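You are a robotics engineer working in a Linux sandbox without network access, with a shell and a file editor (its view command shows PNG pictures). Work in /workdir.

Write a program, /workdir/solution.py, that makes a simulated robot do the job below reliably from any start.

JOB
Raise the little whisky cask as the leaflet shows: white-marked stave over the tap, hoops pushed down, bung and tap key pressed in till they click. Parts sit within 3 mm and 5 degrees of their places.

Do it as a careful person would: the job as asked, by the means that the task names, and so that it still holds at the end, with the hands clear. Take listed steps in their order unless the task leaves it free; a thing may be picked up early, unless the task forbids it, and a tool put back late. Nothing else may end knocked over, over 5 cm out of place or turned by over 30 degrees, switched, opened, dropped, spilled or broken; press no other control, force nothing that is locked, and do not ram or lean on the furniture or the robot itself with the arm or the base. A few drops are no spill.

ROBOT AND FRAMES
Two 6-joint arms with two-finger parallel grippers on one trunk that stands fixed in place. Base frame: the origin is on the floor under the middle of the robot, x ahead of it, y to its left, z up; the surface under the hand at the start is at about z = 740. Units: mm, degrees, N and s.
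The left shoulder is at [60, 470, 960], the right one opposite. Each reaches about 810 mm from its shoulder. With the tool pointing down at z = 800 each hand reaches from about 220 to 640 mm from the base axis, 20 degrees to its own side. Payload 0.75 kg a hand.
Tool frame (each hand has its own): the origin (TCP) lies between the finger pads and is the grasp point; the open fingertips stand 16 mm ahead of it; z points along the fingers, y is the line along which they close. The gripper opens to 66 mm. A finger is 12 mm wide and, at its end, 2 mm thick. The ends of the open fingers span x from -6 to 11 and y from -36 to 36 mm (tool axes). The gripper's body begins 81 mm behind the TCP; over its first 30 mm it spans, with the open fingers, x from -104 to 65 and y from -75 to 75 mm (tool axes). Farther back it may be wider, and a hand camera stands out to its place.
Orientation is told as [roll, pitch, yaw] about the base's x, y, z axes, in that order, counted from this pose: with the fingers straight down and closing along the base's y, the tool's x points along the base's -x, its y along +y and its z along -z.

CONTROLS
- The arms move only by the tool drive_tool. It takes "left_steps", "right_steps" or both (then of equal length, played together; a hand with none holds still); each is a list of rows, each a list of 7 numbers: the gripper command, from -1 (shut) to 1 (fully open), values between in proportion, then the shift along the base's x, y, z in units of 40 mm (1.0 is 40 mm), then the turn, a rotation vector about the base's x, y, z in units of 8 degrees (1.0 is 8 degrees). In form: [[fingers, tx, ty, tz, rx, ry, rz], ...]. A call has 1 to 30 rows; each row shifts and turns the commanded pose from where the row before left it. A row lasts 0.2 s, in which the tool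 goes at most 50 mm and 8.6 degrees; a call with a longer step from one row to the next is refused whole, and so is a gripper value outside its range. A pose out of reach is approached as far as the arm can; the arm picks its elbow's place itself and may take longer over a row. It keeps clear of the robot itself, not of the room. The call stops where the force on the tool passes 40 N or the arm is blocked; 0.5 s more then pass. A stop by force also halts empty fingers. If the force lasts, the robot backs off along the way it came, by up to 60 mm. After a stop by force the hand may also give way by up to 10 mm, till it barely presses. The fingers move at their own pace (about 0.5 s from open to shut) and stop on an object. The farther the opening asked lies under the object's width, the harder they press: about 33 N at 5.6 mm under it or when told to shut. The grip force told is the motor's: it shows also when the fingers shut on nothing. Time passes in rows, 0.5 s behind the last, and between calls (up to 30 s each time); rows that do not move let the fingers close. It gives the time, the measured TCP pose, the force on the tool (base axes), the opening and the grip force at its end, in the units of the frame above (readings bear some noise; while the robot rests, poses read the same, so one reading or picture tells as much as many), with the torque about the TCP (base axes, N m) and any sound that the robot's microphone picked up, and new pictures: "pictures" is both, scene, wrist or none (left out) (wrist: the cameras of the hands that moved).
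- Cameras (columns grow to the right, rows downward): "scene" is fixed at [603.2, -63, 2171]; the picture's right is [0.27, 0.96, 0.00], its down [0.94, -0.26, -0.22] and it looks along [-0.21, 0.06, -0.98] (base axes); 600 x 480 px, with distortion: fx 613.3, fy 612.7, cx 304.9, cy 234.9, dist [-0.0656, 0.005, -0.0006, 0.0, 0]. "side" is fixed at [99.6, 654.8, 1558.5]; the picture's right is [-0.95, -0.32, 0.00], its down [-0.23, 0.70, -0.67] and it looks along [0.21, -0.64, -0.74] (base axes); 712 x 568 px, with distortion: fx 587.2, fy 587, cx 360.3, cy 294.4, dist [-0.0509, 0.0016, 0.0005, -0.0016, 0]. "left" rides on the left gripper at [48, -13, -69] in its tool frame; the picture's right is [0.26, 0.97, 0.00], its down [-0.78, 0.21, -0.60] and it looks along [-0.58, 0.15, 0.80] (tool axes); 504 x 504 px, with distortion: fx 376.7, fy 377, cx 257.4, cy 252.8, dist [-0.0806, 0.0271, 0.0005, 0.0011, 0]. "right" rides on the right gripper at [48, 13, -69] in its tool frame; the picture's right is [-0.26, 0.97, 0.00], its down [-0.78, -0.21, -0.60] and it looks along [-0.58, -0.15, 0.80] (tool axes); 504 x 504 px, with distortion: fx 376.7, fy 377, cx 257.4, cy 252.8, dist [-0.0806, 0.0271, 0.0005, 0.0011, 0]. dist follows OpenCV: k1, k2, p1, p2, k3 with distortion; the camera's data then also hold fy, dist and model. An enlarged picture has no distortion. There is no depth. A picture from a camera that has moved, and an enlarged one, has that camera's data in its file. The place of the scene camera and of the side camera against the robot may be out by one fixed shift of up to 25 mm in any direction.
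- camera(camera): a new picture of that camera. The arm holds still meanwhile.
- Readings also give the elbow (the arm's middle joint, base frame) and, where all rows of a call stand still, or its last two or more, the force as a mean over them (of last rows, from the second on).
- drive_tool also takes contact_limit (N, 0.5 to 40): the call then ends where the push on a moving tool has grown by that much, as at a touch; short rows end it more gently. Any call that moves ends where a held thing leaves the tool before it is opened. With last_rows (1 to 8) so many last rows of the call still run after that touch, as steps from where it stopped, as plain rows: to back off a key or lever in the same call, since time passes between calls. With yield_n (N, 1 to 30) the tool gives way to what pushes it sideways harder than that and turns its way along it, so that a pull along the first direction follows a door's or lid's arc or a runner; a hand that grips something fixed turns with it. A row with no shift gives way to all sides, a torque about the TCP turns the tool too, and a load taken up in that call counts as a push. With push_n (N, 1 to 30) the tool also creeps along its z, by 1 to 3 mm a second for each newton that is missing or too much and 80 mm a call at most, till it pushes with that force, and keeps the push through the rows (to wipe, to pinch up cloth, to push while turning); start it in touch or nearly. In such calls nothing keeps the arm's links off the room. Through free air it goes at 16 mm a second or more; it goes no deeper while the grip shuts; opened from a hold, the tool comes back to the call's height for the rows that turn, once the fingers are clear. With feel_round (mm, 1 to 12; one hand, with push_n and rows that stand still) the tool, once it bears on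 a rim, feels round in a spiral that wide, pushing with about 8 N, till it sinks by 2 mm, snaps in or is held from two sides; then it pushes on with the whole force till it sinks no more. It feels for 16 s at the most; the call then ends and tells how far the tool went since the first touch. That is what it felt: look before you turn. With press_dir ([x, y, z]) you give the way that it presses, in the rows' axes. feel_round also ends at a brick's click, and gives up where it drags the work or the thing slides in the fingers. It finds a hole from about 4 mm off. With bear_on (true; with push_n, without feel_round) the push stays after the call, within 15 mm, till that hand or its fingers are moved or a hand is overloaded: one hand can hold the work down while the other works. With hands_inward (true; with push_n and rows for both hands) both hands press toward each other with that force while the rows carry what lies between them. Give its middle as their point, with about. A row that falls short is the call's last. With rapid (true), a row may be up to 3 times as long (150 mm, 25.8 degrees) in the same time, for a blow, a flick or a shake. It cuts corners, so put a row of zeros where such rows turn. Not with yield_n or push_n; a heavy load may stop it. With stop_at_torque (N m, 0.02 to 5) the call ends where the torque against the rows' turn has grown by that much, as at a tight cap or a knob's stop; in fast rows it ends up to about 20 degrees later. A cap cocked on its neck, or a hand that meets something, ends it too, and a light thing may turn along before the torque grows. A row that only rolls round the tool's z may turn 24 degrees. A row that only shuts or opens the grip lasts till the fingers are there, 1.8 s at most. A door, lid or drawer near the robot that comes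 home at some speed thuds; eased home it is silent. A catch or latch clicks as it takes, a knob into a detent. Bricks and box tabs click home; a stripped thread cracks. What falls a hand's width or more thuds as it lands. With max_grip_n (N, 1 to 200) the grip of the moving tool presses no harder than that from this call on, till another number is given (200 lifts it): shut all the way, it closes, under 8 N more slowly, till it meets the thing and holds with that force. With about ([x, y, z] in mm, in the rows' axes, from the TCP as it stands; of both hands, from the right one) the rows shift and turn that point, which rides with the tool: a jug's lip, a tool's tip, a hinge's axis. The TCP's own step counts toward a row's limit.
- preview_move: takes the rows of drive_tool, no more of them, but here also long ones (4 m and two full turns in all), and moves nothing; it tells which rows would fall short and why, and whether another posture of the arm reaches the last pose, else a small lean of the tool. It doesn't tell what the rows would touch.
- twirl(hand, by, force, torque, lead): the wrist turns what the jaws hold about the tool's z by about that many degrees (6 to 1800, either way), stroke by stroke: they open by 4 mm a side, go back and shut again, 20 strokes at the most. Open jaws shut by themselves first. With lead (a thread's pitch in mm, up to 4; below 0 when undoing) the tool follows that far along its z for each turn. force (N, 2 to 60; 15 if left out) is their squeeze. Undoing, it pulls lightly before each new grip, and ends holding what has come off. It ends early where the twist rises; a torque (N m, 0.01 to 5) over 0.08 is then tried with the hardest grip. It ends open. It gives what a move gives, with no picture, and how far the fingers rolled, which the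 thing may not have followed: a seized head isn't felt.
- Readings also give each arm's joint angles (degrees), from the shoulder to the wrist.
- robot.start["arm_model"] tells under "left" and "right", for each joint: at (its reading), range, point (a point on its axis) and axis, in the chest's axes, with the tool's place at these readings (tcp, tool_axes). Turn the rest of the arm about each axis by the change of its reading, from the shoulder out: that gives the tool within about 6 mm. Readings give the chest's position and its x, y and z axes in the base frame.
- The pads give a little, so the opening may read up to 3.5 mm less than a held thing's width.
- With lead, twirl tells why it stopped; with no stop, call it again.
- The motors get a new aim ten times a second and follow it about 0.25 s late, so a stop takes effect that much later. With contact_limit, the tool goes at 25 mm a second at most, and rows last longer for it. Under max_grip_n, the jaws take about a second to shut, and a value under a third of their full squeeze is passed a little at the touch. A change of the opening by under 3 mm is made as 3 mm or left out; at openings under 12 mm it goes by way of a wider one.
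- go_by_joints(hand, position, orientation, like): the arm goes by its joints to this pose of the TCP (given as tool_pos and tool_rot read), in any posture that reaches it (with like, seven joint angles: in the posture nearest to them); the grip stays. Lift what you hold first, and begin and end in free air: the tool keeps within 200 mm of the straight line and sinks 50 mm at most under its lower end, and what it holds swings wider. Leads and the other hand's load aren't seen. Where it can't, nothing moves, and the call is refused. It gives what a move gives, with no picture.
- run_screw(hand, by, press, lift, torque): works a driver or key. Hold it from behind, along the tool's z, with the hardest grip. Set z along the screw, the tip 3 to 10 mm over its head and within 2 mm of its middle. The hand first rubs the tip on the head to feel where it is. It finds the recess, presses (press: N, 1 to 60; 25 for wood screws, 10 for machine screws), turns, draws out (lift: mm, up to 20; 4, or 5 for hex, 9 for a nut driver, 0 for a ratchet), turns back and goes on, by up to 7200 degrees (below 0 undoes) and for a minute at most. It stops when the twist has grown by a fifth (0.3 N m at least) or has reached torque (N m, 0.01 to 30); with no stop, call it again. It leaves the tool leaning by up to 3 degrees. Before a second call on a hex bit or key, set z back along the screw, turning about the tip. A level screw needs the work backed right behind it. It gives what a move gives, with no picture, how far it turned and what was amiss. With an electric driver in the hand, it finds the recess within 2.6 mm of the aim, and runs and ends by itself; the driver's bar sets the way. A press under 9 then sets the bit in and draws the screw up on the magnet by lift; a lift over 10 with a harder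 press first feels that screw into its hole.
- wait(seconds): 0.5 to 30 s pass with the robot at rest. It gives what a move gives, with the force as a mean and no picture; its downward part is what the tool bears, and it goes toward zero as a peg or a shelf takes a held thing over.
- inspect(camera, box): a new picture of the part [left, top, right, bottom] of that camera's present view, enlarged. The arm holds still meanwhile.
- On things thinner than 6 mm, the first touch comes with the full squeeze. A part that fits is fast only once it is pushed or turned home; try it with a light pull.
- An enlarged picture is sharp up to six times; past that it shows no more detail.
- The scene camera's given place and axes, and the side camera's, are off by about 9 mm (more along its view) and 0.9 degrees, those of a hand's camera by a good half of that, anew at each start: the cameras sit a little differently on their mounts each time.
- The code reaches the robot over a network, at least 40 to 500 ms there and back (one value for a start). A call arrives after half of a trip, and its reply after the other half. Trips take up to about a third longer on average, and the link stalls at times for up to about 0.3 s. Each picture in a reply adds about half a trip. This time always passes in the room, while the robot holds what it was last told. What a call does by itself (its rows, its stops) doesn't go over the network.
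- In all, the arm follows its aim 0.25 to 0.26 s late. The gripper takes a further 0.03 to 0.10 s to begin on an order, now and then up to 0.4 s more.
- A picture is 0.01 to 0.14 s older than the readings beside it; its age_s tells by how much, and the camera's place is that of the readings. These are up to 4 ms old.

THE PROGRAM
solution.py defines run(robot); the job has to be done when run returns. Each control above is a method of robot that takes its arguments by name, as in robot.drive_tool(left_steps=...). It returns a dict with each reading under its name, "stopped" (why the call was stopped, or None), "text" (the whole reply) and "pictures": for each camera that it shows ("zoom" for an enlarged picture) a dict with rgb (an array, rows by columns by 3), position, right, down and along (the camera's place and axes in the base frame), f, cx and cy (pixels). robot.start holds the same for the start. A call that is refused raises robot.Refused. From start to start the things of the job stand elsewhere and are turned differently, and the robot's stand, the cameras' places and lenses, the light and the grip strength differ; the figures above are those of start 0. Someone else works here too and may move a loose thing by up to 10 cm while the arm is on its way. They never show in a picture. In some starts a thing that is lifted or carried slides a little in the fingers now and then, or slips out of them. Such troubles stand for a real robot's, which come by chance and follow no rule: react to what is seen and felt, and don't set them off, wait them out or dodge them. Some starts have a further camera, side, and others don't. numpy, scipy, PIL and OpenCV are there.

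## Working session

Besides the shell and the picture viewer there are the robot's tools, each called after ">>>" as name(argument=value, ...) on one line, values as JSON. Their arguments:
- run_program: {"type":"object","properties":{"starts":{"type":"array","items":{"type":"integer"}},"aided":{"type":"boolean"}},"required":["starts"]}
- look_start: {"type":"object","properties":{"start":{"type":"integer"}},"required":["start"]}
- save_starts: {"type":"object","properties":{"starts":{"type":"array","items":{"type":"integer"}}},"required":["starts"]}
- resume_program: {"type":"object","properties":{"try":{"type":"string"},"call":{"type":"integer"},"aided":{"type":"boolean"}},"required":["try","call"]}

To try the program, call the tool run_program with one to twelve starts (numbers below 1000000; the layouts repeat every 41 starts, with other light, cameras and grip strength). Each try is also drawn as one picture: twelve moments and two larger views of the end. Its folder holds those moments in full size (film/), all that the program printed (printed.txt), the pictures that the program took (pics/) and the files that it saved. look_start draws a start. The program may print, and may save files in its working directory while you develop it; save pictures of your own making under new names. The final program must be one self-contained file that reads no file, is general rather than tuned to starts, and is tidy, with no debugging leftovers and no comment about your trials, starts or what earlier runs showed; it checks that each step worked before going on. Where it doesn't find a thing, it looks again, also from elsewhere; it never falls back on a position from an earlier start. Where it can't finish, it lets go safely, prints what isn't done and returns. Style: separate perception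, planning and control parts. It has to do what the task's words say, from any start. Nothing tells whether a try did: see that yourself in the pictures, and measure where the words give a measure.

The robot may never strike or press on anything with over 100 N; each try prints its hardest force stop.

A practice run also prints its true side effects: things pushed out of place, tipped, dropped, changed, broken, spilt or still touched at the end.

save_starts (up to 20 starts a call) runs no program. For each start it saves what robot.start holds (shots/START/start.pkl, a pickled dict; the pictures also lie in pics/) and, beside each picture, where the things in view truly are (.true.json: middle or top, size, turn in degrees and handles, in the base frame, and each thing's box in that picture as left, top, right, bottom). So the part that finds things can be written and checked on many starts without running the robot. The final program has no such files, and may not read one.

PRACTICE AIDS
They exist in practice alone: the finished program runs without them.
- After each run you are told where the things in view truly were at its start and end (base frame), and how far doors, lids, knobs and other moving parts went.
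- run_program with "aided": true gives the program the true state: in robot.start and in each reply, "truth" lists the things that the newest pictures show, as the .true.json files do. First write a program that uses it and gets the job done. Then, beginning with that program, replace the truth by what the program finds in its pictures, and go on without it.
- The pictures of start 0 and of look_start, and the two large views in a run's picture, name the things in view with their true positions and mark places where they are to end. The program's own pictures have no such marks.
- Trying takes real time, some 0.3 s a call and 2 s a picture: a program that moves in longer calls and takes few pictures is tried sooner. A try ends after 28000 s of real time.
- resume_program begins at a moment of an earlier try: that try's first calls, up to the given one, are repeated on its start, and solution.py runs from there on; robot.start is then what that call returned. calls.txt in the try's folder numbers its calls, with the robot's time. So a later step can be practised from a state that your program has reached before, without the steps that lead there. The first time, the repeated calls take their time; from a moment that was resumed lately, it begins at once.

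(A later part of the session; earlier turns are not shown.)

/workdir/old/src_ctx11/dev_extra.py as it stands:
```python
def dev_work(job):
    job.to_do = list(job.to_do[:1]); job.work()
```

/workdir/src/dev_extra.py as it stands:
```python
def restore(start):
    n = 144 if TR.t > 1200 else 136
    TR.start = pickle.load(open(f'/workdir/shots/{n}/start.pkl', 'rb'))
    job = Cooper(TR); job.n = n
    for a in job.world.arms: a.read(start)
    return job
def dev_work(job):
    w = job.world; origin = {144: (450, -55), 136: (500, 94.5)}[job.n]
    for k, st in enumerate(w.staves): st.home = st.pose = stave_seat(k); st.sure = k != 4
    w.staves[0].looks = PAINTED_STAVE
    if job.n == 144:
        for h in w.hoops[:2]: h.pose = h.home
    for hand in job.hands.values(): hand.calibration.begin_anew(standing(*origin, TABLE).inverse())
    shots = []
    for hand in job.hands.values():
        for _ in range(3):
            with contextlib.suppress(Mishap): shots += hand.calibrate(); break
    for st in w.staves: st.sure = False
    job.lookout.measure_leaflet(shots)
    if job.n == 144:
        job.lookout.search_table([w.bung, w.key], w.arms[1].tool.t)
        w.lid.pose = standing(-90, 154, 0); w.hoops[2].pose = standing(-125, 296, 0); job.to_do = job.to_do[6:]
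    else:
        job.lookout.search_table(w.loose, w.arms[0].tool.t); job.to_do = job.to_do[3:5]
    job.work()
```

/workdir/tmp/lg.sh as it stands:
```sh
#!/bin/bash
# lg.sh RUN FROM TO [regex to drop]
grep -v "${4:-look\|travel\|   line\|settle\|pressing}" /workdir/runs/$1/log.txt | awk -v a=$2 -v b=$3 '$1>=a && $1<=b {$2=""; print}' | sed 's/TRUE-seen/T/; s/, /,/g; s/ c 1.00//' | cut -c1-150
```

```bash
cd /workdir && cat src/67_lookout.py src/70_job.py
```

```text
# ======================================================================================
# Control: taking the cameras to where they see things
# ======================================================================================

class Lookout:
    def __init__(self, world, hands):
        self.world, self.hands = world, hands

    def view(self, points, distances, elevations, without=(), dislike=lambda eyes: 0):
        """A shot of these points by the empty hand that has the better view."""
        options = []
        for hand in self.hands:
            if not hand.arm.held:
                busy = hand.partner.arm.held is not None
                solids = self.world.solids(without) + (hand.partner.arm.solids() if busy else [])
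                options.append((*best_view(hand.room(shy=busy, width=66), points, solids, distances, elevations, dislike), hand))
        _, q, hand = min(options, key=lambda option: option[0])
        if q is None:
            raise Mishap("no camera gets a view")
        hand.move(q)
        hand.servo.open_to(66)
        return hand.look()

    def two_views(self, points, distances, elevations, without=(), earlier=()):
        """Shots of these points from sides that lie well apart, and not from where the earlier ones were taken."""
        shots, centre = [], points.mean(0)

        def dislike(eyes):
            return (sum(900 * unit(eyes[:, :2] - centre[:2]) @ unit(shot.pose.t[:2] - centre[:2]) for shot in shots)
                    + sameness(eyes, [*shots, *earlier]))

        for _ in range(2):
            shots.append(self.view(points, distances, elevations, without, dislike))
        return shots

    def find_marked_stave(self, shots):
        """The stave whose top is plainly the palest, in these shots or in further ones."""
        staves = self.world.staves
        for _ in range(4):
            pallor = [whiteness(shots, stave) for stave in staves]
            if max(pallor) > max(1.25 * sorted(pallor)[-2], 0.55):
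                return staves[np.argmax(pallor)]
            tops = np.array([stave.pose(STAVE.LENGTH * EZ) for stave in staves])
            shots = self.two_views(tops, (270, 340), (55, 70), staves, shots)
        raise Mishap("the white-marked stave was not found")

    def measure_leaflet(self, shots):
        """See where the leaflet stands; till that is known, the arms keep off the whole back of the table."""
        foot = find_leaflet(shots)
        if foot is None:
            with contextlib.suppress(Mishap):
                more = [self.view(grid([170], (y - 80, y + 80), [5]), (350, 420), (55, 70)) for y in (-200, -40, 120)]
                foot = find_leaflet(more + shots)
        if foot is not None:
            self.world.leaflet = leaflet_solid(LEAFLET_WIDTH + 30).placed(foot)

    def check_grip(self, hand):
        """See with both cameras how the held thing sits in the fingers; False if it does not show there."""
        arm, thing = hand.arm, hand.arm.held
        shots = [hand.look()]

        def dislike(eyes):
            return (1200 * (1 - np.abs(unit(eyes - thing.centre) @ arm.tool.R[:, 0 if thing.shape in HOOPS else 1]))
                    + sameness(eyes, shots[-1:]))

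        for _ in range(2):
            with contextlib.suppress(Mishap):
                points = thing.pose(thing.shape.skin[::3])
                shots.append(self.view(points, view_distances(thing.shape), (10, 25, 40, 55), [thing], dislike))
            sighting = in_the_fingers(shots, arm, self.world.solids([thing]))
            if sighting.good:
                thing.pose, arm.grip = sighting.pose, sighting.pose.inverse() @ arm.tool
                return True
        return False

    def measure(self, thing):
        """The best sighting, from two sides and if need be from two more, where a thing is believed to rest."""
        elevations, shots, best = (55, 70, 85) if thing.on_table else (20, 30, 45), (), Sighting(None)
        for _ in range(2):
            shots = self.two_views(thing.pose(thing.shape.skin[::3]), view_distances(thing.shape), elevations, [thing], shots)
            sighting = at_rest(shots, thing, self.world.solids([thing]))
            if sighting.plain:
                return sighting
            best = best_of([best, sighting])
        return best

    def measure_ring(self, staves):
        """Look down on the staves in the groove, and more closely at those that cannot be made out."""
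        shots = self.two_views(circle(50, CASK_TOP + 1, 12)[:, :3], (210, 250, 300), (50, 62))
        for stave in [stave for stave in staves if stave.pose and not self.update(shots, stave)]:
            self.find(stave, stave.pose)

    def update(self, shots, thing):
        sighting = at_rest(shots, thing, self.world.solids([thing]))
        if sighting.good:
            thing.pose = sighting.pose
        return sighting.good

    def search_table(self, things, near):
        """Look over the table, always where there is most hope, till these things are found."""
        for thing in things:
            thing.pose = None
        spots = table_grid(20) + 8 * EZ
        spots = spots[np.min([solid.gap(spots) for solid in self.world.solids()], axis=0) > 10]
        hope, patches, shots = np.exp(-np.linalg.norm(spots - near, axis=1) / 400), cdist(spots, spots) < 130, []
        for _ in range(30):
            missing = [thing for thing in things if thing.pose is None]
            if not missing:
                break
            patch = patches[(patches @ hope).argmax()]
            patch = patch & (hope > 0.4 * hope[patch].max())
            hope[patch] *= 0.5
            with contextlib.suppress(Mishap):
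                shot = self.view(spots[patch][::3], (300, 350, 400, 450), (55, 70, 85), dislike=lambda eyes: sameness(eyes, shots))
                shots.append(shot)
                if len(missing) == 1 and missing[0].shape in (*HOOPS, LID):
                    self.pick_out_propped(shot, missing[0])
                self.pick_out(shot, missing)
                hope[shot.shows(spots[:, None] + circle(18, 0, 4)[:, :3]).all(1) & (cdist(spots, [shot.pose.t])[:, 0] < 480)
                     & unhidden(spots, shot.pose.t, self.world.solids(self.world.loose) + shot.blockers, 6)] *= 0.1

    def closer_view(self, shot, shape, pose):
        return self.view(pose(shape.skin[::3]), view_distances(shape), (55, 70, 85), dislike=lambda eyes: sameness(eyes, [shot]))

    def pick_out(self, shot, things):
        """Whatever in this shot looks like one of the things lying on the cloth gets a closer look."""
        for thing in things:
            others, known = self.world.solids(), [other.pose.t for other in self.world.things if other.pose]
            guesses = scan_table(shot, thing.shape, others) if thing.pose is None else []
            likely = best_of(on_the_table([shot], thing.shape, guess, others, 3)
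                             for guess in guesses if cdist([guess.t], known).min() > 12)
            if likely.quality < 0.42 or likely.contrast < 0.3:
                continue
            closer = self.closer_view(shot, thing.shape, likely.pose)
            rivals = [rival for rival in things
                      if rival.pose is None and (rival is thing or {rival.shape, thing.shape} <= {*HOOPS})]
            found = {rival: best_of(on_the_table([closer], rival.shape, guess, others, 4)
                                    for guess in [likely.pose] + scan_table(closer, rival.shape, others)
                                    if length(guess.t - likely.pose.t) < 60) for rival in rivals}
            best = max(found, key=lambda rival: found[rival].quality)
            if found[best].quality > 0.6 and found[best].count > 45 and found[best].contrast > 0.35:
                best.pose = found[best].pose

    def pick_out_propped(self, shot, thing):
        """The same for a ring or a disc that may lie on other things; two views have to agree on it."""
        shape, others = thing.shape, self.world.solids()
        likely = best_of(propped_up([shot], shape, guess, others) for guess in scan_heaps(shot, shape, others))
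        if likely.support > 0.55 and likely.count > 50:
            closer = self.closer_view(shot, shape, likely.pose)
            found = propped_up([shot, closer], shape, likely.pose, others)
            if found.support > 0.7 and found.count > likely.count + 40:
                thing.pose = found.pose

    def find(self, thing, *poses):
        """Find a resting thing: in one of the poses in which it may be, or else somewhere on the table."""
        best = Sighting(None)
        for pose in poses:
            thing.pose = pose
            sighting = self.measure(thing)
            if sighting.plain:
                thing.pose = sighting.pose
                return
            best = best_of([best, sighting])
        self.search_table([thing], poses[0].t)
        if thing.pose is None and not best.good:
            raise Mishap(f"the {thing.name} was not found")
        thing.pose = thing.pose or best.pose


# ======================================================================================
# The job
# ======================================================================================

class Cooper:
    def __init__(self, robot):
        self.world = World(robot.start)
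        self.hands = {arm: Hand(robot, self.world, arm) for arm in self.world.arms}
        for arm, hand in self.hands.items():
            hand.partner = self.hands[self.world.other(arm)]
        self.lookout = Lookout(self.world, list(self.hands.values()))
        self.marked, self.order = None, []
        world = self.world
        self.to_do = [("finding the cask's stand", self.get_bearings), ("finding the parts", self.find_parts),
                      ("raising the staves", self.raise_staves), ("closing the ring", self.close_ring)]
        self.to_do += [("fitting the " + hoop.name, functools.partial(self.fit_hoop, hoop)) for hoop in world.hoops]
        self.to_do += [("pressing in the " + thing.name, functools.partial(self.press_in, thing))
                       for thing in (world.lid, world.bung, world.key)]

    def get_bearings(self):
        left, right = self.hands.values()
        left.find_the_bench(USUAL_STAND)
        right.find_the_bench(left.arm.stand)
        shots = right.calibrate() + left.calibrate()
        self.marked = self.lookout.find_marked_stave(shots)
        self.marked.looks = PAINTED_STAVE
        self.lookout.measure_leaflet(shots)

    def find_parts(self):
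        world = self.world
        self.lookout.search_table([world.lid, *world.hoops, world.bung, world.key], world.arms[0].tool.t)
        self.order = stave_order(world, self.marked)

    def set_down(self, hand, station):
        """Bring the held thing to a station, with a look at the grip before each try."""
        thing = hand.arm.held
        hand.reach(station.above[0] @ hand.arm.grip)
        for misses in range(6):
            hand.feel()
            if not self.lookout.check_grip(hand) and thing.shape in HOOPS:
                raise Mishap(f"the {thing.name} does not show in the fingers")
            way = varied(self.world, thing, station, misses)
            if hand.lower(way):
                return
            hand.lift(way)
        raise Mishap(f"the {thing.name} does not go down")

    def transfer(self, thing, move):
        """Take a thing and put it at the move's end; if that fails, put it back."""
        hand, thing.pose = self.hands[move.arm], move.start.pose
        if thing.on_table:
            hand.partner.park()
        try:
            hand.take(thing, move.grip)
            if not hand.lift(move.start) and not self.lookout.check_grip(hand):
                raise Mishap(f"the {thing.name} has caught on something")
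            self.set_down(hand, move.end)
            if thing.shape is HOOPS[-1] and not thing.on_table:
                hand.wedge_hoop(move.grip.opening)
        except Mishap:
            thing.failed_grips.append((move.arm, move.start.pose @ move.grip.pose))
            with contextlib.suppress(Mishap):
                if move.arm.held:
                    hand.feel()
                    hand.reach(move.start.above[0] @ move.arm.grip)
                    hand.lower(move.start)
            raise
        finally:
            hand.let_go(move.grip.opening)

    def bring(self, thing, anew=False):
        """Carry a thing to its home, move by move, and see where it is after each."""
        if thing.pose is None:
            self.lookout.find(thing, thing.home)
        for _ in range(9):
            if thing.has_arrived() and not anew:
                return
            moves, anew = route_home(self.world, thing, self.world.arms), False
            if not moves:
                self.lookout.find(thing, thing.pose)
                raise Mishap(f"the {thing.name} is out of reach")
            move = moves[0]
            try:
                self.transfer(thing, move)
            except Mishap as mishap:
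                print("Trying again:", mishap)
                self.lookout.find(thing, move.start.pose, move.end.pose)
            else:
                if thing.shape is not STAVE or not self.look_after_stave(self.hands[move.arm], thing):
                    self.lookout.find(thing, move.end.pose, move.start.pose)
        raise Mishap(f"the {thing.name} did not get to its place")

    def look_after_stave(self, hand, stave):
        """See how a stave and its neighbours stand once it is let go; False if it does not show."""
        shots = [hand.look()]
        for other in self.world.staves:
            if other is not stave and other.pose and length(other.pose.t - stave.pose.t) < 45:
                self.lookout.update(shots, other)
        return self.lookout.update(shots, stave)

    def put_right(self, stave):
        """Look from two sides at a stave that seems amiss; if it is, set it anew or push it onto the liner."""
        self.lookout.find(stave, stave.pose or stave.home)
        self.bring(stave)
        if stave.is_home():
            return
        push = leaning_push(self.world, stave)
        if push is None:
            self.bring(stave, anew=True)
        else:
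            self.hands[push.arm].push_in(push)
            self.lookout.find(stave, stave.home)

    def raise_staves(self):
        raised = []
        for stave, place in self.order:
            stave.home = stave_seat(place)
            self.bring(stave)
            raised.append(stave)
            for other in raised:
                if not other.is_home():
                    with contextlib.suppress(Mishap):
                        self.put_right(other)

    def close_ring(self):
        staves = self.world.staves
        for _ in range(4):
            self.lookout.measure_ring(staves)
            amiss = [stave for stave in staves if not stave.is_home()]
            if not amiss:
                return
            for stave in amiss:
                self.put_right(stave)
        raise Mishap("not all staves lean on the liner")

    def fit_hoop(self, hoop):
        """Drop the hoop over the staves, then drive it down from its highest side, again and again."""
        futile = []
        for _ in range(16):
            self.bring(hoop, anew=len(futile) % 2 == 1 and hoop.over_the_staves().max() > -0.5)
            push = None if hoop.is_home() or hoop.is_home(0.7, 3.9) else driving_push(self.world, hoop, futile)
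            if push is None:
                break
            before = hoop.pose
            with contextlib.suppress(Mishap):
                self.hands[push.arm].push_down(push)
            self.lookout.find(hoop, before)
            futile = futile + [push] if length(before.step_to(hoop.pose)[2:5]) < 1 else []
        if not hoop.is_home(2.6, 4.6):
            raise Mishap(f"the {hoop.name} does not go down to its place")

    def press_in(self, thing):
        """Set a thing in its hole, then take it anew from above and press it home."""
        for force in (30, 34, 36, 36, 36):
            self.bring(thing)
            if thing.is_home() and (self.world.clicked or thing.shape is LID):
                self.world.clicked = False
                return
            move = pressing_move(self.world, thing)
            if move is None:
                raise Mishap(f"no hand gets to the {thing.name}")
            hand, thing.pose = self.hands[move.arm], move.start.pose
            try:
                hand.take(thing, move.grip)
                hand.press_home(move.end.pose, force)
            except Mishap as mishap:
                print("Trying again:", mishap)
                thing.failed_grips.append((move.arm, move.start.pose @ move.grip.pose))
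            hand.let_go(move.grip.opening)
            self.lookout.find(thing, thing.pose)
        raise Mishap(f"the {thing.name} does not go home")

    def work(self):
        setbacks = 0
        while self.to_do:
            try:
                self.to_do[0][1]()
                del self.to_do[0]
                setbacks = 0
            except Mishap as mishap:
                setbacks += 1
                if setbacks == 3:
                    print(f"Stopped, as {mishap}. Not done: {', '.join(name for name, _ in self.to_do)}.")
                    break
        for hand in self.hands.values():
            hand.park()


def run(robot):
    Cooper(robot).work()
```

>>> resume_program(try="034_start144", call=780)

```text
start 144: the program ran to its end; ended at 2253 s after 339 calls; force stops 0; side effects: none; picture: runs/036_start144/film.png
truly, at the start (base frame, mm): marked tap stave middle [461.0, 81.0, 815.0], turned 0.0 degrees; oak stave middle [525.0, 266.0, 815.0], turned 0.0 degrees; oak stave middle [525.0, 229.0, 815.0], turned 0.0 degrees; oak stave middle [525.0, 192.0, 815.0], turned 0.0 degrees; oak stave middle [525.0, 155.0, 815.0], turned 0.0 degrees; oak stave middle [525.0, 118.0, 815.0], turned 0.0 degrees; oak stave middle [525.0, 81.0, 815.0], turned 0.0 degrees; oak stave middle [461.0, 266.0, 815.0], turned 0.0 degrees; oak stave middle [461.0, 229.0, 815.0], turned 0.0 degrees; oak stave middle [461.0, 192.0, 815.0], turned 0.0 degrees; oak stave middle [461.0, 155.0, 815.0], turned 0.0 degrees; oak stave middle [461.0, 118.0, 815.0], turned 0.0 degrees; large hoop middle [373.0, -225.0, 747.0], turned -90.0 degrees; medium hoop middle [578.0, -238.0, 747.0], turned 101.0 degrees; small hoop middle [325.0, 241.0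, 747.0], turned 87.0 degrees; cask lid middle [360.0, 99.0, 757.0], turned 91.0 degrees
truly, at the end (base frame, mm): marked tap stave middle [395.0, -55.0, 872.0], turned -90.0 degrees; oak stave middle [451.0, 0.0, 872.0], turned -180.0 degrees; oak stave middle [450.0, -110.0, 872.0], turned 0.0 degrees; oak stave middle [423.0, -7.0, 872.0], turned -150.0 degrees; oak stave middle [402.0, -28.0, 872.0], turned -120.0 degrees; oak stave middle [423.0, -103.0, 872.0], turned -30.0 degrees; oak stave middle [402.0, -83.0, 872.0], turned -60.0 degrees; oak stave middle [478.0, -7.0, 872.0], turned 150.0 degrees; oak stave middle [498.0, -27.0, 872.0], turned 120.0 degrees; oak stave middle [499.0, -82.0, 872.0], turned 60.0 degrees; oak stave middle [478.0, -103.0, 872.0], turned 30.0 degrees; oak stave middle [506.0, -54.0, 872.0], turned 90.0 degrees; large hoop middle [450.0, -55.0, 844.0], turned 134.0 degrees; medium hoop middle [451.0, -55.0, 883.0], turned 58.0 degrees; small hoop middle [450.0, -55.0, 922.0], turned 43.0 degrees; cask lid middle [450.0, -56.0, 951.0], turned 31.0 degrees
Trying again: the small hoop is no longer where it was
calls 339 sim 2252.4 real 784
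```

```bash
cd /workdir; tmp/lg.sh 036_start144 0 400 | head -90
```

```text
20  LEAFLET [245.0,-80.0,0.0]
20  SEARCH ['bung','tap key']
28  FOUND bung [-142.5,11.1,-0.0] yaw 120 tilt 0
32  FOUND tap key [-127.9,-274.3,12.5] yaw 8 tilt 103
33  TAKE left small hoop grip 17 slant 30 [-125.0,296.0,0.0] yaw -60 tilt 0
35  at_rest small hoop 1 sup 0.11 n 82 c -0.01 BAD [-123.9,292.1,-0.0] yaw -60 tilt 0
35  MISHAP the small hoop is no longer where it was
40  at_rest small hoop 2 sup 0.14 n 366 c 0.00 BAD [-125.1,301.8,0.0] yaw -60 tilt 0
44  at_rest small hoop 2 sup 0.12 n 349 c -0.01 BAD [-130.8,294.6,0.1] yaw -60 tilt 0
48  at_rest small hoop 2 sup 0.50 n 44 BAD home[1.4,-1.7,-6.6,18.7,20.1,0.3]
52  at_rest small hoop 2 sup 0.43 n 127 BAD home[-0.6,-2.6,-6.6,28.4,-2.7,1.3]
52  SEARCH ['small hoop']
56  FOUND small hoop [-39.4,176.2,28.7] yaw -0 tilt 6
57  TAKE left small hoop grip 17 slant 37 [-39.4,176.2,28.7] yaw 135 tilt 6
59  at_rest small hoop 1 sup 0.90 n 77 c 0.97 [-39.9,175.6,28.7] yaw 135 tilt 6
63  shut 1.6
68  in_fingers 2 sup 0.73 n 184 [0.2,1.5,-0.1,0.2,-0.1,-0.7]
71  lowered True [-0.1,-0.8,1.0,-0.1,0.1,0.1]
77  shut 1.6
77  PRESS [-0.0,-0.0,-14.0] at [-53.3,-18.2,211.2] r 56.4 8.4
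81  pressed to [-56.4,-18.4,203.2] r 59.3 click False
88  at_rest small hoop 2 sup 0.72 n 315 home[2.4,0.3,23.0,-1.0,5.7,-0.2]
88  TAKE right small hoop grip 14 slant 25 home[-2.2,-0.9,23.0,2.5,-5.2,-0.2]
94  shut 1.6
101  in_fingers 2 sup 0.85 n 207 [-0.2,0.4,0.3,-0.4,0.2,-0.2]
105  lowered True [0.2,-0.3,0.1,-0.1,-0.2,0.2]
108  shut 1.3
108  PRESS [-0.0,-0.0,-14.0] at [-12.9,-55.1,211.5] r 56.6 8.7
115  pressed to [-14.4,-55.2,203.7] r 57.1 click False
123  at_rest small hoop 2 sup 0.79 n 312 home[-0.3,0.3,21.9,1.3,5.0,-0.0]
123  PUSH_DOWN edge left az 60 slant 25 r 53.9 z 216.4 depth 21.1
124  shut 0.0
133  PRESS [-0.0,-0.0,-26.0] at [26.8,47.3,219.5] r 54.4 24.1
137  pressed to [28.2,49.3,195.5] r 56.8 click False
143  at_rest small hoop 2 sup 0.83 n 236 home[-0.3,0.6,13.2,-5.2,-7.6,0.0]
143  PUSH_DOWN edge right az -150 slant 15 r 51.5 z 211.3 depth 23.9
144  shut 0.0
149  PRESS [0.0,0.0,-26.0] at [-44.4,-25.0,213.9] r 51.0 26.6
159  pressed to [-48.9,-27.7,188.6] r 56.2 click False
165  at_rest small hoop 2 sup 0.92 n 131 home[-0.3,0.1,3.3,4.9,1.8,0.0]
165  PUSH_DOWN edge right az -30 slant 15 r 53.9 z 196.9 depth 7.5
166  shut 0.0
175  PRESS [-0.0,0.0,-26.0] at [47.2,-27.1,200.3] r 54.4 10.9
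183  pressed to [47.5,-29.7,193.2] r 56.0 click False
189  at_rest small hoop 2 sup 0.94 n 114 home[0.1,0.1,1.7,1.8,2.4,-0.0]
189  PUSH_DOWN edge left az 60 slant 20 r 54.5 z 193.9 depth 4.2
190  shut 0.0
198  PRESS [-3.5,-6.1,-26.0] at [28.9,47.4,199.0] r 55.5 9.4
202  pressed to [28.9,48.5,190.5] r 56.5 click False
208  at_rest small hoop 2 sup 0.89 n 111 home[0.1,-0.3,0.2,1.2,0.1,0.0]
209  TAKE right lid grip 4 slant 30 [-90.0,154.0,0.0] yaw 60 tilt 0
211  at_rest lid 1 sup 0.75 n 106 c 0.79 [-90.2,154.4,0.2] yaw 60 tilt 0
221  shut 31.5
226  in_fingers 2 sup 0.73 n 177 [-0.6,0.1,-0.1,-0.1,-0.3,0.1]
229  lowered True [-0.3,-0.4,-0.1,-0.2,0.1,-0.2]
236  at_rest lid 2 sup 0.81 n 266 home[-0.4,-0.3,0.4,-0.3,-0.1,0.0]
237  TAKE right bung grip 6 slant 20 [-142.5,11.1,-0.0] yaw -15 tilt 0
239  at_rest bung 1 sup 0.71 n 82 c 0.51 [-142.3,10.6,-0.1] yaw -15 tilt 0
244  shut 26.6
250  in_fingers 2 sup 0.78 n 120 [-0.2,-0.1,-0.1,0.2,0.7,-0.2]
256  lowered True [0.3,0.1,-1.5,0.2,-0.4,0.2]
263  at_rest bung 2 sup 0.72 n 151 home[-0.3,0.4,6.4,0.1,-0.2,0.0]
263  TAKE right bung grip 7 slant 20 home[0.2,0.5,6.4,-0.1,-0.2,0.0]
265  at_rest bung 1 sup 0.96 n 73 home[-0.6,-0.4,6.1,-1.4,1.0,-0.0]
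268  shut 26.4
268  PRESS [-0.0,-0.0,-30.0] at [0.1,3.2,243.1] r 3.2 11.1
271  TEXT heard: snap
272  pressed to [0.2,2.7,236.7] r 2.7 click True
280  at_rest bung 2 sup 0.81 n 127 home[-0.3,0.1,0.1,-1.2,-0.1,0.0]
281  TAKE right tap key grip 12 slant 38 [-127.9,-274.3,12.5] yaw 8 tilt 103
284  at_rest tap key 1 sup 0.82 n 98 c 0.90 [-127.9,-273.4,12.5] yaw 8 tilt 103
293  shut 37.0
299  in_fingers 2 sup 0.73 n 151 [0.2,0.7,-0.3,-1.9,-0.0,-0.0]
303  lowered False [1.2,1.1,6.0,-0.1,-0.9,0.2]
308  in_fingers 2 sup 0.79 n 149 [-0.2,0.4,0.3,0.6,0.2,0.0]
311  lowered True [0.1,0.0,-1.6,-0.0,-0.1,0.2]
318  at_rest tap key 2 sup 0.74 n 118 home[-0.1,0.3,8.8,2.5,-0.2,2.1]
318  TAKE right tap key grip 82 slant 17 home[-0.1,0.3,8.8,2.5,-0.2,2.1]
320  at_rest tap key 1 sup 0.78 n 59 home[0.5,0.4,9.6,1.5,-1.4,0.2]
326  shut 37.0
326  PRESS [-0.0,-0.0,-30.0] at [-87.4,-0.4,117.9] r 87.4 14.6
328  TEXT heard: snap
329  pressed to [-88.3,-0.4,109.7] r 88.3 click True
337  at_rest tap key 2 sup 0.67 n 99 home[0.1,0.4,0.8,1.4,-2.1,1.7]
```

>>> resume_program(try="034_start136", call=471)

```text
start 136: the program ran to its end; ended at 1627 s after 322 calls; force stops 0; side effects: none; picture: runs/037_start136/film.png
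truly, at the start (base frame, mm): marked tap stave middle [511.0, 230.0, 815.0], turned 0.0 degrees; oak stave middle [575.0, 415.0, 815.0], turned 0.0 degrees; oak stave middle [575.0, 378.0, 815.0], turned 0.0 degrees; oak stave middle [575.0, 341.0, 815.0], turned 0.0 degrees; oak stave middle [575.0, 304.0, 815.0], turned 0.0 degrees; oak stave middle [575.0, 267.0, 815.0], turned 0.0 degrees; oak stave middle [575.0, 230.0, 815.0], turned 0.0 degrees; oak stave middle [511.0, 415.0, 815.0], turned 0.0 degrees; oak stave middle [511.0, 378.0, 815.0], turned 0.0 degrees; oak stave middle [511.0, 341.0, 815.0], turned 0.0 degrees; oak stave middle [511.0, 304.0, 815.0], turned 0.0 degrees; oak stave middle [511.0, 267.0, 815.0], turned 0.0 degrees; large hoop middle [383.0, -77.0, 747.0], turned 88.0 degrees; medium hoop middle [628.0, -108.0, 747.0], turned 154.0 degrees; small hoop middle [393.0, 391.0, 747.0], turned 84.0 degrees; cask lid middle [385.0, 239.0, 757.0], turned 85.0 degrees
truly, at the end (base frame, mm): marked tap stave middle [444.0, 95.0, 872.0], turned -89.0 degrees; oak stave middle [452.0, 123.0, 872.0], turned -120.0 degrees; oak stave middle [500.0, 150.0, 872.0], turned 180.0 degrees; oak stave middle [500.0, 40.0, 872.0], turned 0.0 degrees; oak stave middle [555.0, 95.0, 872.0], turned 90.0 degrees; oak stave middle [473.0, 47.0, 872.0], turned -29.0 degrees; oak stave middle [452.0, 67.0, 872.0], turned -59.0 degrees; oak stave middle [473.0, 143.0, 872.0], turned -150.0 degrees; oak stave middle [548.0, 123.0, 872.0], turned 120.0 degrees; oak stave middle [528.0, 47.0, 872.0], turned 30.0 degrees; oak stave middle [548.0, 67.0, 872.0], turned 60.0 degrees; oak stave middle [527.0, 143.0, 872.0], turned 150.0 degrees; large hoop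 middle [500.0, 95.0, 844.0], turned 99.0 degrees; medium hoop middle [628.0, -108.0, 747.0], turned 154.0 degrees; small hoop middle [393.0, 391.0, 747.0], turned 84.0 degrees; cask lid middle [385.0, 239.0, 757.0], turned 85.0 degrees
calls 322 sim 1627.4 real 629
```

```bash
cd /workdir; tmp/lg.sh 037_start136 0 400 | grep -v "at_rest stave.*home\[-\?[01]" | head -60; mv src/dev_extra.py tmp/dev_extra_034.py; cat tmp/mock.py | head -80
```

```text
22  LEAFLET [269.0,40.0,0.0]
22  SEARCH ['large hoop','medium hoop','small hoop','lid','bung','tap key']
28  FOUND small hoop [-107.5,296.5,0.2] yaw -1 tilt 0
28  FOUND lid [-115.5,145.1,0.2] yaw 49 tilt 0
34  FOUND medium hoop [128.8,-203.6,0.4] yaw 178 tilt 0
43  FOUND large hoop [-116.6,-172.6,0.0] yaw 121 tilt 0
43  FOUND bung [-14.2,-237.7,-0.1] yaw -27 tilt 0
43  FOUND tap key [-114.7,-289.3,12.5] yaw -171 tilt 103
51  at_rest stave4>4 2 sup 0.61 n 95 c 0.52 BAD home[-2.6,0.1,-1.3,16.2,0.0,-0.3]
56  SEARCH ['stave4>4']
120  MISHAP the stave was not found
133  SEARCH ['stave4>4']
197  PUSH_IN edge right az -60 slant 40 r 82.2 z 155.6 depth 28.2
198  shut 0.0
213  TAKE left large hoop grip 16 slant 30 [-116.6,-172.6,0.0] yaw -179 tilt 0
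215  at_rest large hoop 1 sup 0.86 n 76 c 0.47 [-117.4,-172.6,0.1] yaw -179 tilt 0
219  shut 0.6
224  in_fingers 2 sup 0.90 n 186 [0.7,4.4,-5.2,1.4,-1.4,-2.1]
232  lowered True [0.4,-0.6,-1.7,0.1,-0.1,-0.1]
233  TEXT heard: thud
239  at_rest large hoop 2 sup 0.91 n 102 home[-0.3,0.7,15.6,-1.9,0.1,-0.0]
239  PUSH_DOWN edge left az 90 slant 15 r 60.3 z 127.3 depth 16.2
240  shut 0.0
243  PRESS [-0.0,-7.0,-26.0] at [2.2,61.5,131.0] r 61.5 19.9
253  pressed to [-0.3,63.4,112.2] r 63.4 click False
259  at_rest large hoop 2 sup 0.87 n 142 home[-0.1,0.1,11.4,7.0,-3.3,0.0]
259  PUSH_DOWN edge right az -90 slant 25 r 60.2 z 129.3 depth 21.1
260  shut 0.0
264  PRESS [0.0,7.0,-26.0] at [2.5,-61.4,131.9] r 61.5 23.7
270  pressed to [1.6,-65.0,109.2] r 65.0 click False
276  at_rest large hoop 2 sup 0.87 n 119 home[0.1,0.1,4.7,-4.6,0.3,-0.0]
276  PUSH_DOWN edge left az 90 slant 15 r 61.0 z 119.3 depth 9.9
277  shut 0.0
280  PRESS [-0.0,-7.0,-26.0] at [0.6,62.1,122.0] r 62.1 12.6
285  pressed to [0.5,64.2,109.1] r 64.2 click False
291  at_rest large hoop 2 sup 0.89 n 122 home[0.0,-0.3,3.2,2.1,-3.7,0.0]
291  PUSH_DOWN edge left az -150 slant 15 r 61.2 z 117.4 depth 7.6
292  shut 0.0
297  PRESS [6.1,3.5,-26.0] at [-53.0,-31.9,120.8] r 61.9 11.0
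302  pressed to [-55.6,-31.4,110.5] r 63.9 click False
308  at_rest large hoop 2 sup 0.96 n 112 home[0.4,0.0,1.6,-0.3,0.7,0.0]
308  PUSH_DOWN edge left az 60 slant 15 r 61.7 z 112.1 depth 2.7
309  shut 0.0
312  PRESS [-3.5,-6.1,-26.0] at [31.2,54.6,114.5] r 62.8 5.1
314  pressed to [28.5,56.2,108.9] r 63.0 click False
320  at_rest large hoop 2 sup 0.95 n 111 home[0.2,-0.2,0.9,1.4,-1.1,0.0]
# kinematic mock: no pictures, perfect calibration
import os,sys; os.makedirs('/tmp/mock',exist_ok=True); os.chdir('/tmp/mock')
exec(open('/workdir/tmp/dev.py').read())
class Mock:
    class Refused(Exception): pass
    def __init__(s,n):
        s.start=start_of(n); s.r=dict(s.start,stopped=None,text=''); s.ch={h:Chain(h,s.start) for h in HANDS}
        s.cmd={h:pose_from_reading(s.start[h+'_tool_pos'],s.start[h+'_tool_rot']) for h in HANDS}; s.t=0; s.grip=9
    def out(s,h):
        p=s.cmd[h]; q=s.ch[h].solve(p); assert np.isfinite(q).all(),'unreachable command'
        sv=s.servos[h]; q=q+sv.sag(q); old=s.ch[h].joints_of(s.r[h+'_joint angles']); q=np.clip(old,q-sv.friction(q),q+sv.friction(q)); p=s.ch[h].tool(q)
        s.r=dict(s.r); s.r.update({h+'_tool_pos':p.t.tolist(),h+'_tool_rot':angles_of(p).tolist(),h+'_joint angles':np.insert(q*s.ch[h].signs,2,0).tolist(),'time_s':s.t}); return s.r
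    def go_by_joints(s,hand,position,orientation,like): s.cmd[hand]=pose_from_reading(position,orientation); s.t+=1; return s.out(hand)
    def drive_tool(s,**k):
        for h in HANDS:
            for row in k.get(h+'_steps',()):
                st=np.array(row[1:])*ROW_UNITS; assert length(st[:3])<50 and length(st[3:])<8.6 and abs(row[0])<=1
                s.cmd[h]=s.cmd[h].moved(st); s.t+=.2; s.out(h); s.r[h+'_gripper_width']=max(33*(row[0]+1),s.grip-1,0)
        s.t+=.8; return s.r
    def camera(s,camera): s.t+=.4; return s.r
def true_things(n):
    T={}
    for f in glob.glob(f'/workdir/shots/{n%41}/**/*.true.json',recursive=True):
        d=json.load(open(f))
        for t in (d if isinstance(d,list) else d.get('things',[])): T[t['name']]=np.array(t['centre'])[:2]-MARKED[n%41]+(11,135.9)
    return T
def mock_job(n):
    robot=Mock(n); job=Cooper(robot); robot.servos={a.hand:h.servo for a,h in job.hands.items()}; w=job.world
    for a in w.arms: a.stand=standing(*(MARKED[n%41]-(11,135.9)),TABLE).inverse()
    T=true_things(n); TRUE.clear(); rng=np.random.default_rng(n); sol=list(FIXTURE_SOLIDS)
    for th,nm,d in zip(w.hoops+[w.lid],('large hoop','medium hoop','small hoop','cask lid'),((-90,-175),(130,-190),(-105,305),(-110,145))):
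        TRUE[th.shape]=standing(*T.get(nm,d),0); sol+=[x.placed(TRUE[th.shape]) for x in th.shape.solids]+[drum(66,0,14).placed(TRUE[th.shape])]
    for th in (w.bung,w.key):
        for _ in range(999):
            p=standing(rng.uniform(-142,200),rng.uniform(-340,60),0,rng.uniform(0,360))@th.shape.rests[n%2 if th is w.bung else 0]
            if min(x.gap(p(th.shape.skin)).min() for x in sol)>12 and cdist([p.t[:2]],w.shoulders()[:,:2]).min()<600: break
        TRUE[th.shape]=p; sol+=[x.placed(p) for x in th.shape.solids]
    TRUE['leaflet']=standing(230,0,0)
    if '-r' in sys.argv:
        ps,lf=pickle.load(open('/workdir/tmp/real.pkl','rb'))[n%41]; TRUE['leaflet']=Pose(*lf)
        for th,p in zip(w.loose,ps): TRUE[th.shape]=Pose(*p)
    return robot,job
TRUE={}; LOG=[]
find_bench=lambda *a: Pose()
find_leaflet=lambda *a: TRUE['leaflet']
def _sight(self,shot):
    if len(self.calibration.sightings)<14: self.calibration.see_bench(shot.pose,np.diag([10,10,10,500,500,500.]))
    return True
Hand.sight=_sight
at_rest=lambda shots,thing,others: Sighting(getattr(thing,'true',thing.pose),1,100)
in_the_fingers=lambda shots,arm,others: (LOG.append('!1view') if len(shots)<2 else 0, Sighting(arm.held.pose,1,100))[1]
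whiteness=lambda shots,stave: 0.8 if length(stave.pose.t)<140 else 0.4
def scan_table(shot,shape,others): p=TRUE[shape](shape.skin); return [TRUE[shape]] if (shot.shows(p)&unhidden(p,shot.pose.t,others)).mean()>.7 and length(p[0]-shot.pose.t)<500 else []
on_the_table=lambda shots,shape,guess,others,doubt: Sighting(guess,float(guess is TRUE[shape]),100)
_take=Hand.take
def take(self,thing,grip):
    self.servo.robot.grip=grip.width
    if thing.shape is not STAVE: LOG.append(f'{thing.name[:3]}:{self.arm.hand[0]}{angle_between((thing.pose@grip.pose).R[:,2],-EZ):.0f}'+'R'*grip.rough)
    else: LOG.append('s' if grip.width<10 else '!edges')
    g=self.arm.plate_gap(self.arm.joints_for(thing.pose@grip.pose))
    if g<2: LOG.append(f'!gap{g:.0f}')
    _take(self,thing,grip)
Hand.take=take
_push=Hand.push_down
def push_down(self,p):
    self.servo.robot.grip=0; LOG.append(f'p{self.arm.hand[0]}{azimuth_of(p.outward):.0f}/{angle_between(p.tool.R[:,2],-EZ):.0f}'); _push(self,p)
    h=[h for h in self.world.hoops if h.has_arrived()][-1]; d=min(p.depth,18)*np.random.uniform(.8,1.2)
    h.true=h.pose.moved(np.r_[0,0,-.37*d,np.cross(EZ,p.outward)*.63*d/60/RAD])
Hand.push_down=push_down
_let=Hand.let_go
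def let_go(self,o):
    h=self.arm.held; _let(self,o)
    if h and h.shape in HOOPS and not h.on_table: h.true=Pose(t=(0,0,min(h.home.t[2]+24,196.5)))
Hand.let_go=let_go
def _press(self,force,point,depth): self.line(self.arm.tool.shifted(-min(depth-5,12)*EZ),30); self.world.clicked=self.arm.held in (self.world.bung,self.world.key)
Servo.press=_press
if __name__=='__main__':
    import faulthandler,traceback; faulthandler.dump_traceback_later(3000,exit=True)
    skip='-s' in sys.argv
    for n in [int(a) for a in sys.argv[1:] if a[0]!='-']:
```

```bash
cd /workdir && tmp/lg.sh 037_start136 43 213 | grep -v "at_rest stave[0-35-9]" | head -40; cat src/40_things.py
```

```text
43  FOUND large hoop [-116.6,-172.6,0.0] yaw 121 tilt 0
43  FOUND bung [-14.2,-237.7,-0.1] yaw -27 tilt 0
43  FOUND tap key [-114.7,-289.3,12.5] yaw -171 tilt 103
47  at_rest stave4>4 2 sup 0.71 n 80 c 0.89 home[0.0,0.0,-1.1,15.0,0.0,-0.3]
51  at_rest stave4>4 2 sup 0.61 n 95 c 0.52 BAD home[-2.6,0.1,-1.3,16.2,0.0,-0.3]
56  at_rest stave4>4 2 sup 0.66 n 79 c 0.71 BAD home[-0.1,-0.1,-1.4,14.9,0.1,-0.6]
56  SEARCH ['stave4>4']
120  MISHAP the stave was not found
128  at_rest stave4>4 2 sup 0.61 n 80 c 0.90 home[-0.1,-0.2,-1.0,14.6,-0.0,0.1]
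133  at_rest stave4>4 2 sup 0.54 n 93 c 0.57 BAD home[-0.2,-0.8,-1.1,13.3,-0.1,0.7]
133  SEARCH ['stave4>4']
197  PUSH_IN edge right az -60 slant 40 r 82.2 z 155.6 depth 28.2
198  shut 0.0
208  at_rest stave4>4 2 sup 0.98 n 56 home[-0.5,0.0,-0.0,-0.0,0.0,-0.5]
212  at_rest stave4>4 2 sup 0.98 n 48 home[-0.4,-0.2,-0.0,-0.1,-0.0,-0.2]
213  TAKE left large hoop grip 16 slant 30 [-116.6,-172.6,0.0] yaw -179 tilt 0


# ======================================================================================
# Perception: where the loose things are
# ======================================================================================

class Sighting:
    """A pose read from pictures; support is the share that was found of the count of edges expected there."""

    def __init__(self, pose, support=0.0, count=0, contrast=1.0):
        self.pose, self.support, self.count, self.contrast = pose, support, count, contrast
        self.quality = support - min(0.6 * (1 - contrast), 0.2)
        self.merit = (self.quality - 0.25) * np.sqrt(count)
        self.good = self.quality > 0.5 and self.merit > 1.8
        self.plain = self.good and support > 0.62


def shifts(*directions):
    return np.array([np.r_[direction, 0, 0, 0] for direction in directions], float)


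def swing(axis, pivot=(0, 0, 0)):
    """A turn about an axis through a pivot, as a motion about the origin."""
    return np.r_[np.cross(pivot, axis) * RAD, axis][None]


def match(shots, shape, guess, others, motions, spread, trials=()):
    """Fit a shape near a guess.  Motions are in its own frame; trials are mixes of them to start from."""
    motions = np.c_[motions[:, :3] @ guess.R.T, motions[:, 3:] @ guess.R.T]
    step = np.zeros(len(motions))
    if len(trials):
        trials, scores = np.pad(trials, ((0, 0), (0, len(motions) - trials.shape[1]))), np.zeros(len(trials))
        for shot in shots:
            edges = seen_edges(shot, [(shape, guess)], others, clipped=False)
            own = moved_edges(guess.inverse(), edges[::1 + len(edges) // 90])
            scores += edge_scores(shot, own, guess.moved(trials @ motions), 2.0)[0]
        step = trials[np.argmax(scores - 0.01 * np.abs(scores).max() * np.linalg.norm(trials / spread, axis=1))]
    for reaches in ((5, 4), (3, 2)):
        pose = guess.moved(step @ motions)
        views = [(shot, moved_edges(guess @ pose.inverse(), seen_edges(shot, [(shape, pose)], others))) for shot in shots]
        fit = fit_edges(views, guess.t, spread, reaches, motions, step)
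        step = fit.step
    return Sighting(guess.moved(step @ motions), fit.support, fit.count)


def best_of(sightings):
    return max(sightings, key=lambda sighting: sighting.merit, default=Sighting(None))


def share_on(shot, points, mask):
    """For many groups of points: the share that is in view, and the share of those that falls on the mask."""
    shown = shot.shows(points)
    columns, rows = np.moveaxis(np.clip(shot.project(points), 0, shot.size - 1).astype(int), -1, 0)
    return shown.mean(1), (shown * mask[rows, columns]).sum(1) / np.maximum(shown.sum(1), 1)


def likely_spots(shot, shape, rest, others):
    """The spots on the table at which something of about this size covers the cloth."""
    skin = rest(shape.skin)
    level, radius = skin[:, 2].mean(), np.linalg.norm(skin[:, :2], axis=1).max()
    is_ring = shape.is_round(rest) and radius > 40
    core, slack = (circle(radius, level, 10), 7) if is_ring else (circle(3, level, 3), 1)
    spots = table_grid(3 if radius > 40 else 2)
    spots = spots[np.linalg.norm(spots - shot.pose.t, axis=1) < 560]
    shown, filled = share_on(shot, spots[:, None] + core[:, :3], cv2.dilate(shot.off_cloth, np.ones((slack, slack), np.uint8)))
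    spots = spots[(shown > 0.45) & (filled > 0.8)]
    surroundings = spots[:, None] + circle(radius + 12, level, 12)[:, :3]
    spots = spots[share_on(shot, surroundings, shot.off_cloth * shot.over_table)[1] < 0.65]
    spots = spots[np.min([solid.gap(spots + 10 * EZ) for solid in others], axis=0) > 0]
    return spots if is_ring else spots[unhidden(spots + level * EZ, shot.pose.t, [*others, *shot.blockers], 3)]


@functools.cache
def aspect(shape, rest, yaw, elevation):
    """Some of the edges that a resting shape, turned by yaw, shows to an eye that lies toward +x."""
    eye = (standing(0, 0, 0, yaw) @ rest).local(about_y(-elevation) @ (300 * EX))
    edges = shape.edges(eye)
    edges = edges[unhidden(edges[:, :3], eye, shape.solids)]
    return edges[::1 + len(edges) // 70]


def scan_table(shot, shape, others, count=3):
    """The poses in which a shape most likely lies on the table, going by one picture."""
    tried = []
    for rest in shape.rests:
        spots = likely_spots(shot, shape, rest, others)
        x, y, z = unit(shot.pose.t - spots).T
        azimuths, elevations = np.arctan2(y, x) / RAD, np.round(np.arcsin(z) / RAD, -1)
        yaws = range(0, 360, 360 if shape.is_round(rest) else 4 if shape is STAVE else 12)
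        for yaw, elevation in itertools.product(yaws, set(elevations)):
            poses = Pose(about_z(azimuths + yaw), spots)[elevations == elevation] @ rest
            edges = aspect(shape, rest, yaw, elevation)
            scores, shown = edge_scores(shot, edges, poses, 2.0)
            tried.append((scores / np.maximum(shown, 0.7 * len(edges)), poses.R, poses.t))
    if not tried:
        return []
    scores, R, t = map(np.concatenate, zip(*tried))
    return [Pose(R[best], t[best]) for best in peaks(scores, np.c_[t, 12 * R[:, :, 2], 40 * R[:, 2]], 12, count)
            if scores[best] > 0.15]


def find_leaflet(shots):
    """The pose of the leaflet's foot, from where the cloth ends; None if that is not clear."""
    half = LEAFLET_WIDTH / 2
    paper = line((5, -half, 0), (5, half, 0), 24)[:, :3]
    cloth = np.vstack([paper[1::2] - 10 * EX, grid([5], np.outer((-1, 1), half + np.array([8, 22, 36])).ravel(), [0])])
    area, votes = grid(np.arange(70, 410, 2), np.arange(-450, 450, 2), [0]), 0
    for shot in shots:
        shown = shot.shows(area) & unhidden(area, shot.pose.t, shot.blockers)
        bare = shot.sample(shot.oddness, shot.project(area).reshape(-1, 450, 2)) < 0.025
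        votes = votes + shown.reshape(-1, 450) * np.where(bare, -2, 1)
    x, y, yaw = grid(np.arange(161, 315, 3), span(180, 8), span(20, 1.25)).T
    poses = Pose(about_z(yaw), np.c_[x, y, 0 * x])
    on_paper, on_cloth = (np.sign(votes)[tuple(((poses(points)[..., :2] - (70, -450)) // 2).astype(int).T)].mean(0)
                          for points in (paper, cloth))
    scores = on_paper - on_cloth
    return poses[scores.argmax()] if scores.max() > 1.3 else None


def contrast(shots, shape, pose, others):
    """Near 1 if the shape's silhouette differs from the cloth and the cloth shows round it."""
    inside, around = [], []
    clouds = [pose(solid.corners) for solid in shape.solids]
    for shot in shots:
        pixels = np.argwhere(shot.silhouette(clouds, 5) & (shot.free > 0) & shot.over_table)
        pixels = pixels[::1 + len(pixels) // 2000]
        if len(pixels):
            clear = tuple(pixels[unhidden(shot.on_level(pixels[:, ::-1], 1), shot.pose.t, [*others, *shot.blockers], 1)].T)
            inside += shot.off_cloth[clear][shot.silhouette(clouds)[clear]].tolist()
            around += shot.off_cloth[clear][~shot.silhouette(clouds, 2)[clear]].tolist()
    return np.mean(inside) - np.mean(around) if inside and around else 0.0


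def on_the_table(shots, shape, guess, others, doubt):
    """A thing on the table, looked for within doubt (mm) of a guess."""
    x, y, up = guess.R
    middle = shape.skin.mean(0)
    motions = np.vstack([shifts(x, y), swing(up, middle), shifts(up), swing(x, middle), swing(y, middle)])
    is_round, step = shape.is_round(guess), max(0.7, doubt / 9)
    trials = grid(span(doubt, step), span(doubt, step), [0] if is_round else span(12, 3))
    found = match([shot.by_hue if shape is KEY else shot for shot in shots], shape, guess, others, motions,
                  (doubt, doubt, 0.01 if is_round else 8, 0.4, 0.2, 0.2), trials)
    return Sighting(found.pose, found.support, found.count, contrast(shots, shape, found.pose, others))


def askew(height, tilt, count):
    """Poses about the z axis that hang down by this tilt, to all sides."""
    return [Pose(turn(tilt * np.cross(EZ, low)), height * EZ + tilt / 7 * low)
            for low in map(heading, np.arange(count) * 360 / count)]


def propped_rests(shape, others):
    """The poses in which a ring or a disc comes to rest where it falls onto the other things."""
    floor, spots = table_grid(2), table_grid(4)
    heights = np.max([solid.high[2] * (solid.gap(floor + solid.centre * EZ) < 2) for solid in others if solid.low[2] < 25], axis=0)
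    under = heights[KDTree(floor).query(spots[:, None] + shape.sole * (1, 1, 0))[1]]
    spots, under = spots[under.any(1)], under[under.any(1)]
    tilts = turn(grid(span(33, 3), span(33, 3), [0]))
    lifts = np.array([(under - shape.sole @ R[2]).max(1) for R in tilts])
    return Pose(tilts[lifts.argmin(0)], spots + np.outer(lifts.min(0), EZ))[lifts.min(0) < 37]


def scan_heaps(shot, shape, others, count=4):
    """The rests on other things in which a ring or a disc most likely lies, going by one picture."""
    edges, rests = shape.fixed_edges[::1 + len(shape.fixed_edges) // 90], propped_rests(shape, others)
    rests = rests[shot.shows(rests.t) & (np.linalg.norm(rests.t - shot.pose.t, axis=1) < 560)]
    rests = rests[unhidden(rests.t + 25 * EZ, shot.pose.t, [*others, *shot.blockers])]
    if not len(rests.t):
        return []
    scores, shown = edge_scores(shot, edges, rests, 2.0)
    return [rests[best] for best in peaks(scores / np.maximum(shown, 0.7 * len(edges)), rests.t, 10, count)]


def propped_up(shots, shape, guess, others):
    """A ring or a disc that lies askew, near a guess."""
    motions = np.vstack([shifts(EX, EY, EZ), swing(EX), swing(EY)])
    for trials in grid(span(6, 1.5), span(6, 1.5), span(6, 2)), grid([0], [0], span(3, 1.5), span(6, 1.5), span(6, 1.5)):
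        found = match(shots, shape, guess, others, motions, (6, 6, 3, 3, 3), trials)
        guess = found.pose
    return found


IN_GROOVE = np.vstack([shifts(EX), swing(EX), shifts(EZ, EY), swing(EZ), swing(EY)])


def stave_in_groove(shots, shape, place, others):
    """A stave at its place may lean on the liner as it should, stand upright, lean out, or sit on the rim."""
    spread, trials = (3, 0.6, 0.4, 0.6, 2, 0.15), grid(span(4, 1), span(1, 0.33))
    found = match(shots, shape, stave_seat(place), others, IN_GROOVE, spread, grid(span(4, 1)))
    if found.support > 0.72 and found.good:
        return found
    guesses = [stave_seat(place, 0, 0.5, lean) for lean in (2.5, 0, -2.5, -5, -7.5, -10, -12.5)]
    guesses.append(stave_seat(place, BASE.RIM - BASE.FLOOR, 5, 7.5))
    other = best_of(match(shots, shape, guess, others, IN_GROOVE, spread, trials) for guess in guesses)
    if other.support > found.support + 0.12 and other.merit > found.merit:
        found = other
    top = match(shots, STAVE_TOP, found.pose, others, IN_GROOVE, [0.2] * 6)
    return Sighting(found.pose, found.support, found.count, min(top.support / 0.7, 1))


def stave_in_slot(shots, shape, guess, others):
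    return match(shots, shape, guess, others, IN_GROOVE, (0.7, 1.0, 0.3, 0.5, 1.5, 0.2), grid(span(1, 1), span(6, 0.33)))


def on_the_cask(shots, thing, others):
    """A thing at its home, or held up over it, perhaps askew."""
    shape, home = thing.shape, thing.home
    motions = np.vstack([shifts(EZ), swing(EX), swing(EY), swing(EZ), shifts(EX, EY)])
    spread = (4, 5, 5, 8 if shape is KEY else 0.01, 1.5, 1.5)

    def fit(guess, tilt):
        trials = grid(span(5, 1), span(tilt, 1.5), span(tilt, 1.5), span(15 if shape is KEY else 0, 3))
        return match(shots, shape, guess, others, motions, spread, trials)

    heights = np.arange(0, CASK_TOP + 5 - home.t[2] if shape in HOOPS else 17, 8)
    found = best_of(fit(home.shifted(height * EZ), 9 if shape in HOOPS or shape is LID else 0) for height in heights)
    if shape in HOOPS and found.support < 0.78:
        found = best_of([found] + [fit(guess, 6) for height in (9, 19) for guess in askew(home.t[2] + height, 12, 8)])
    if shape in HOOPS and found.support < 0.68:
        caught = [askew(CASK_TOP + over - shape.radius * np.sin(tilt * RAD), tilt, 12) for tilt in (12, 22, 31) for over in (0, 9)]
        found = best_of([found] + [fit(guess, 6) for guess in sum(caught, [])])
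    found = best_of([found, fit(found.pose, 1.5)])
    found.pose = max(alike(shape, found.pose), key=lambda pose: pose.R[:, 0] @ thing.pose.R[:, 0])
    too_deep = found.pose.t[2] < home.t[2] - (7 if shape in HOOPS else 3.2)
    return Sighting(found.pose) if too_deep else found


def at_rest(shots, thing, others):
    """A resting thing, looked for about where it is believed to be."""
    if thing.on_table:
        return on_the_table(shots, thing.shape, thing.pose, others, 6)
    if thing.shape is not STAVE:
        return on_the_cask(shots, thing, others)
    place = groove_place(thing.pose)
    if place is None:
        return stave_in_slot(shots, thing.looks, thing.pose, others)
    return stave_in_groove(shots, thing.looks, place, others)


def whiteness(shots, stave):
    """How pale a stave's top is; wood has far less blue than red."""
    top = stave.pose([(x, 0, STAVE.LENGTH) for x in (-6, 0, 6)])
    hues = [shot.sample(shot.hue, shot.project(top)).mean(0) for shot in shots
            if shot.shows(top).all() and unhidden(top, shot.pose.t, shot.blockers).all()]
    return np.median([hue[2] / hue[0] for hue in hues] or [0])


def in_the_fingers(shots, arm, others):
    """A held thing may have slid along the pads and swung between them; a hoop also droops."""
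    x, y, z = arm.grip.R.T
    pad, shape = arm.grip(PAD), arm.held.looks
    lever = np.linalg.norm(shape.skin - pad, axis=1).max()
    droops = shape in HOOPS
    motions = np.vstack([swing(y, pad), shifts(x, z), swing(x, pad), swing(z, pad), shifts(y)])
    spread = (6, 3, 3, 5 if droops else 0.7, 3 if droops else 1.5, 0.6)
    swings = span(15, min(3, 100 / lever))
    if droops:
        trials = grid(span(3, 1.5), [0], [0], span(10, 1)), grid(swings, [0], span(3, 1.5), span(10, 1), span(4, 1))
    else:
        trials = grid(swings), grid(swings, span(6, 1.2), span(6, 1.2))
    swung, slid = (match(shots, shape, arm.held.pose, others, motions, spread, some) for some in trials)
    return slid if slid.support > swung.support + 0.04 else swung
```

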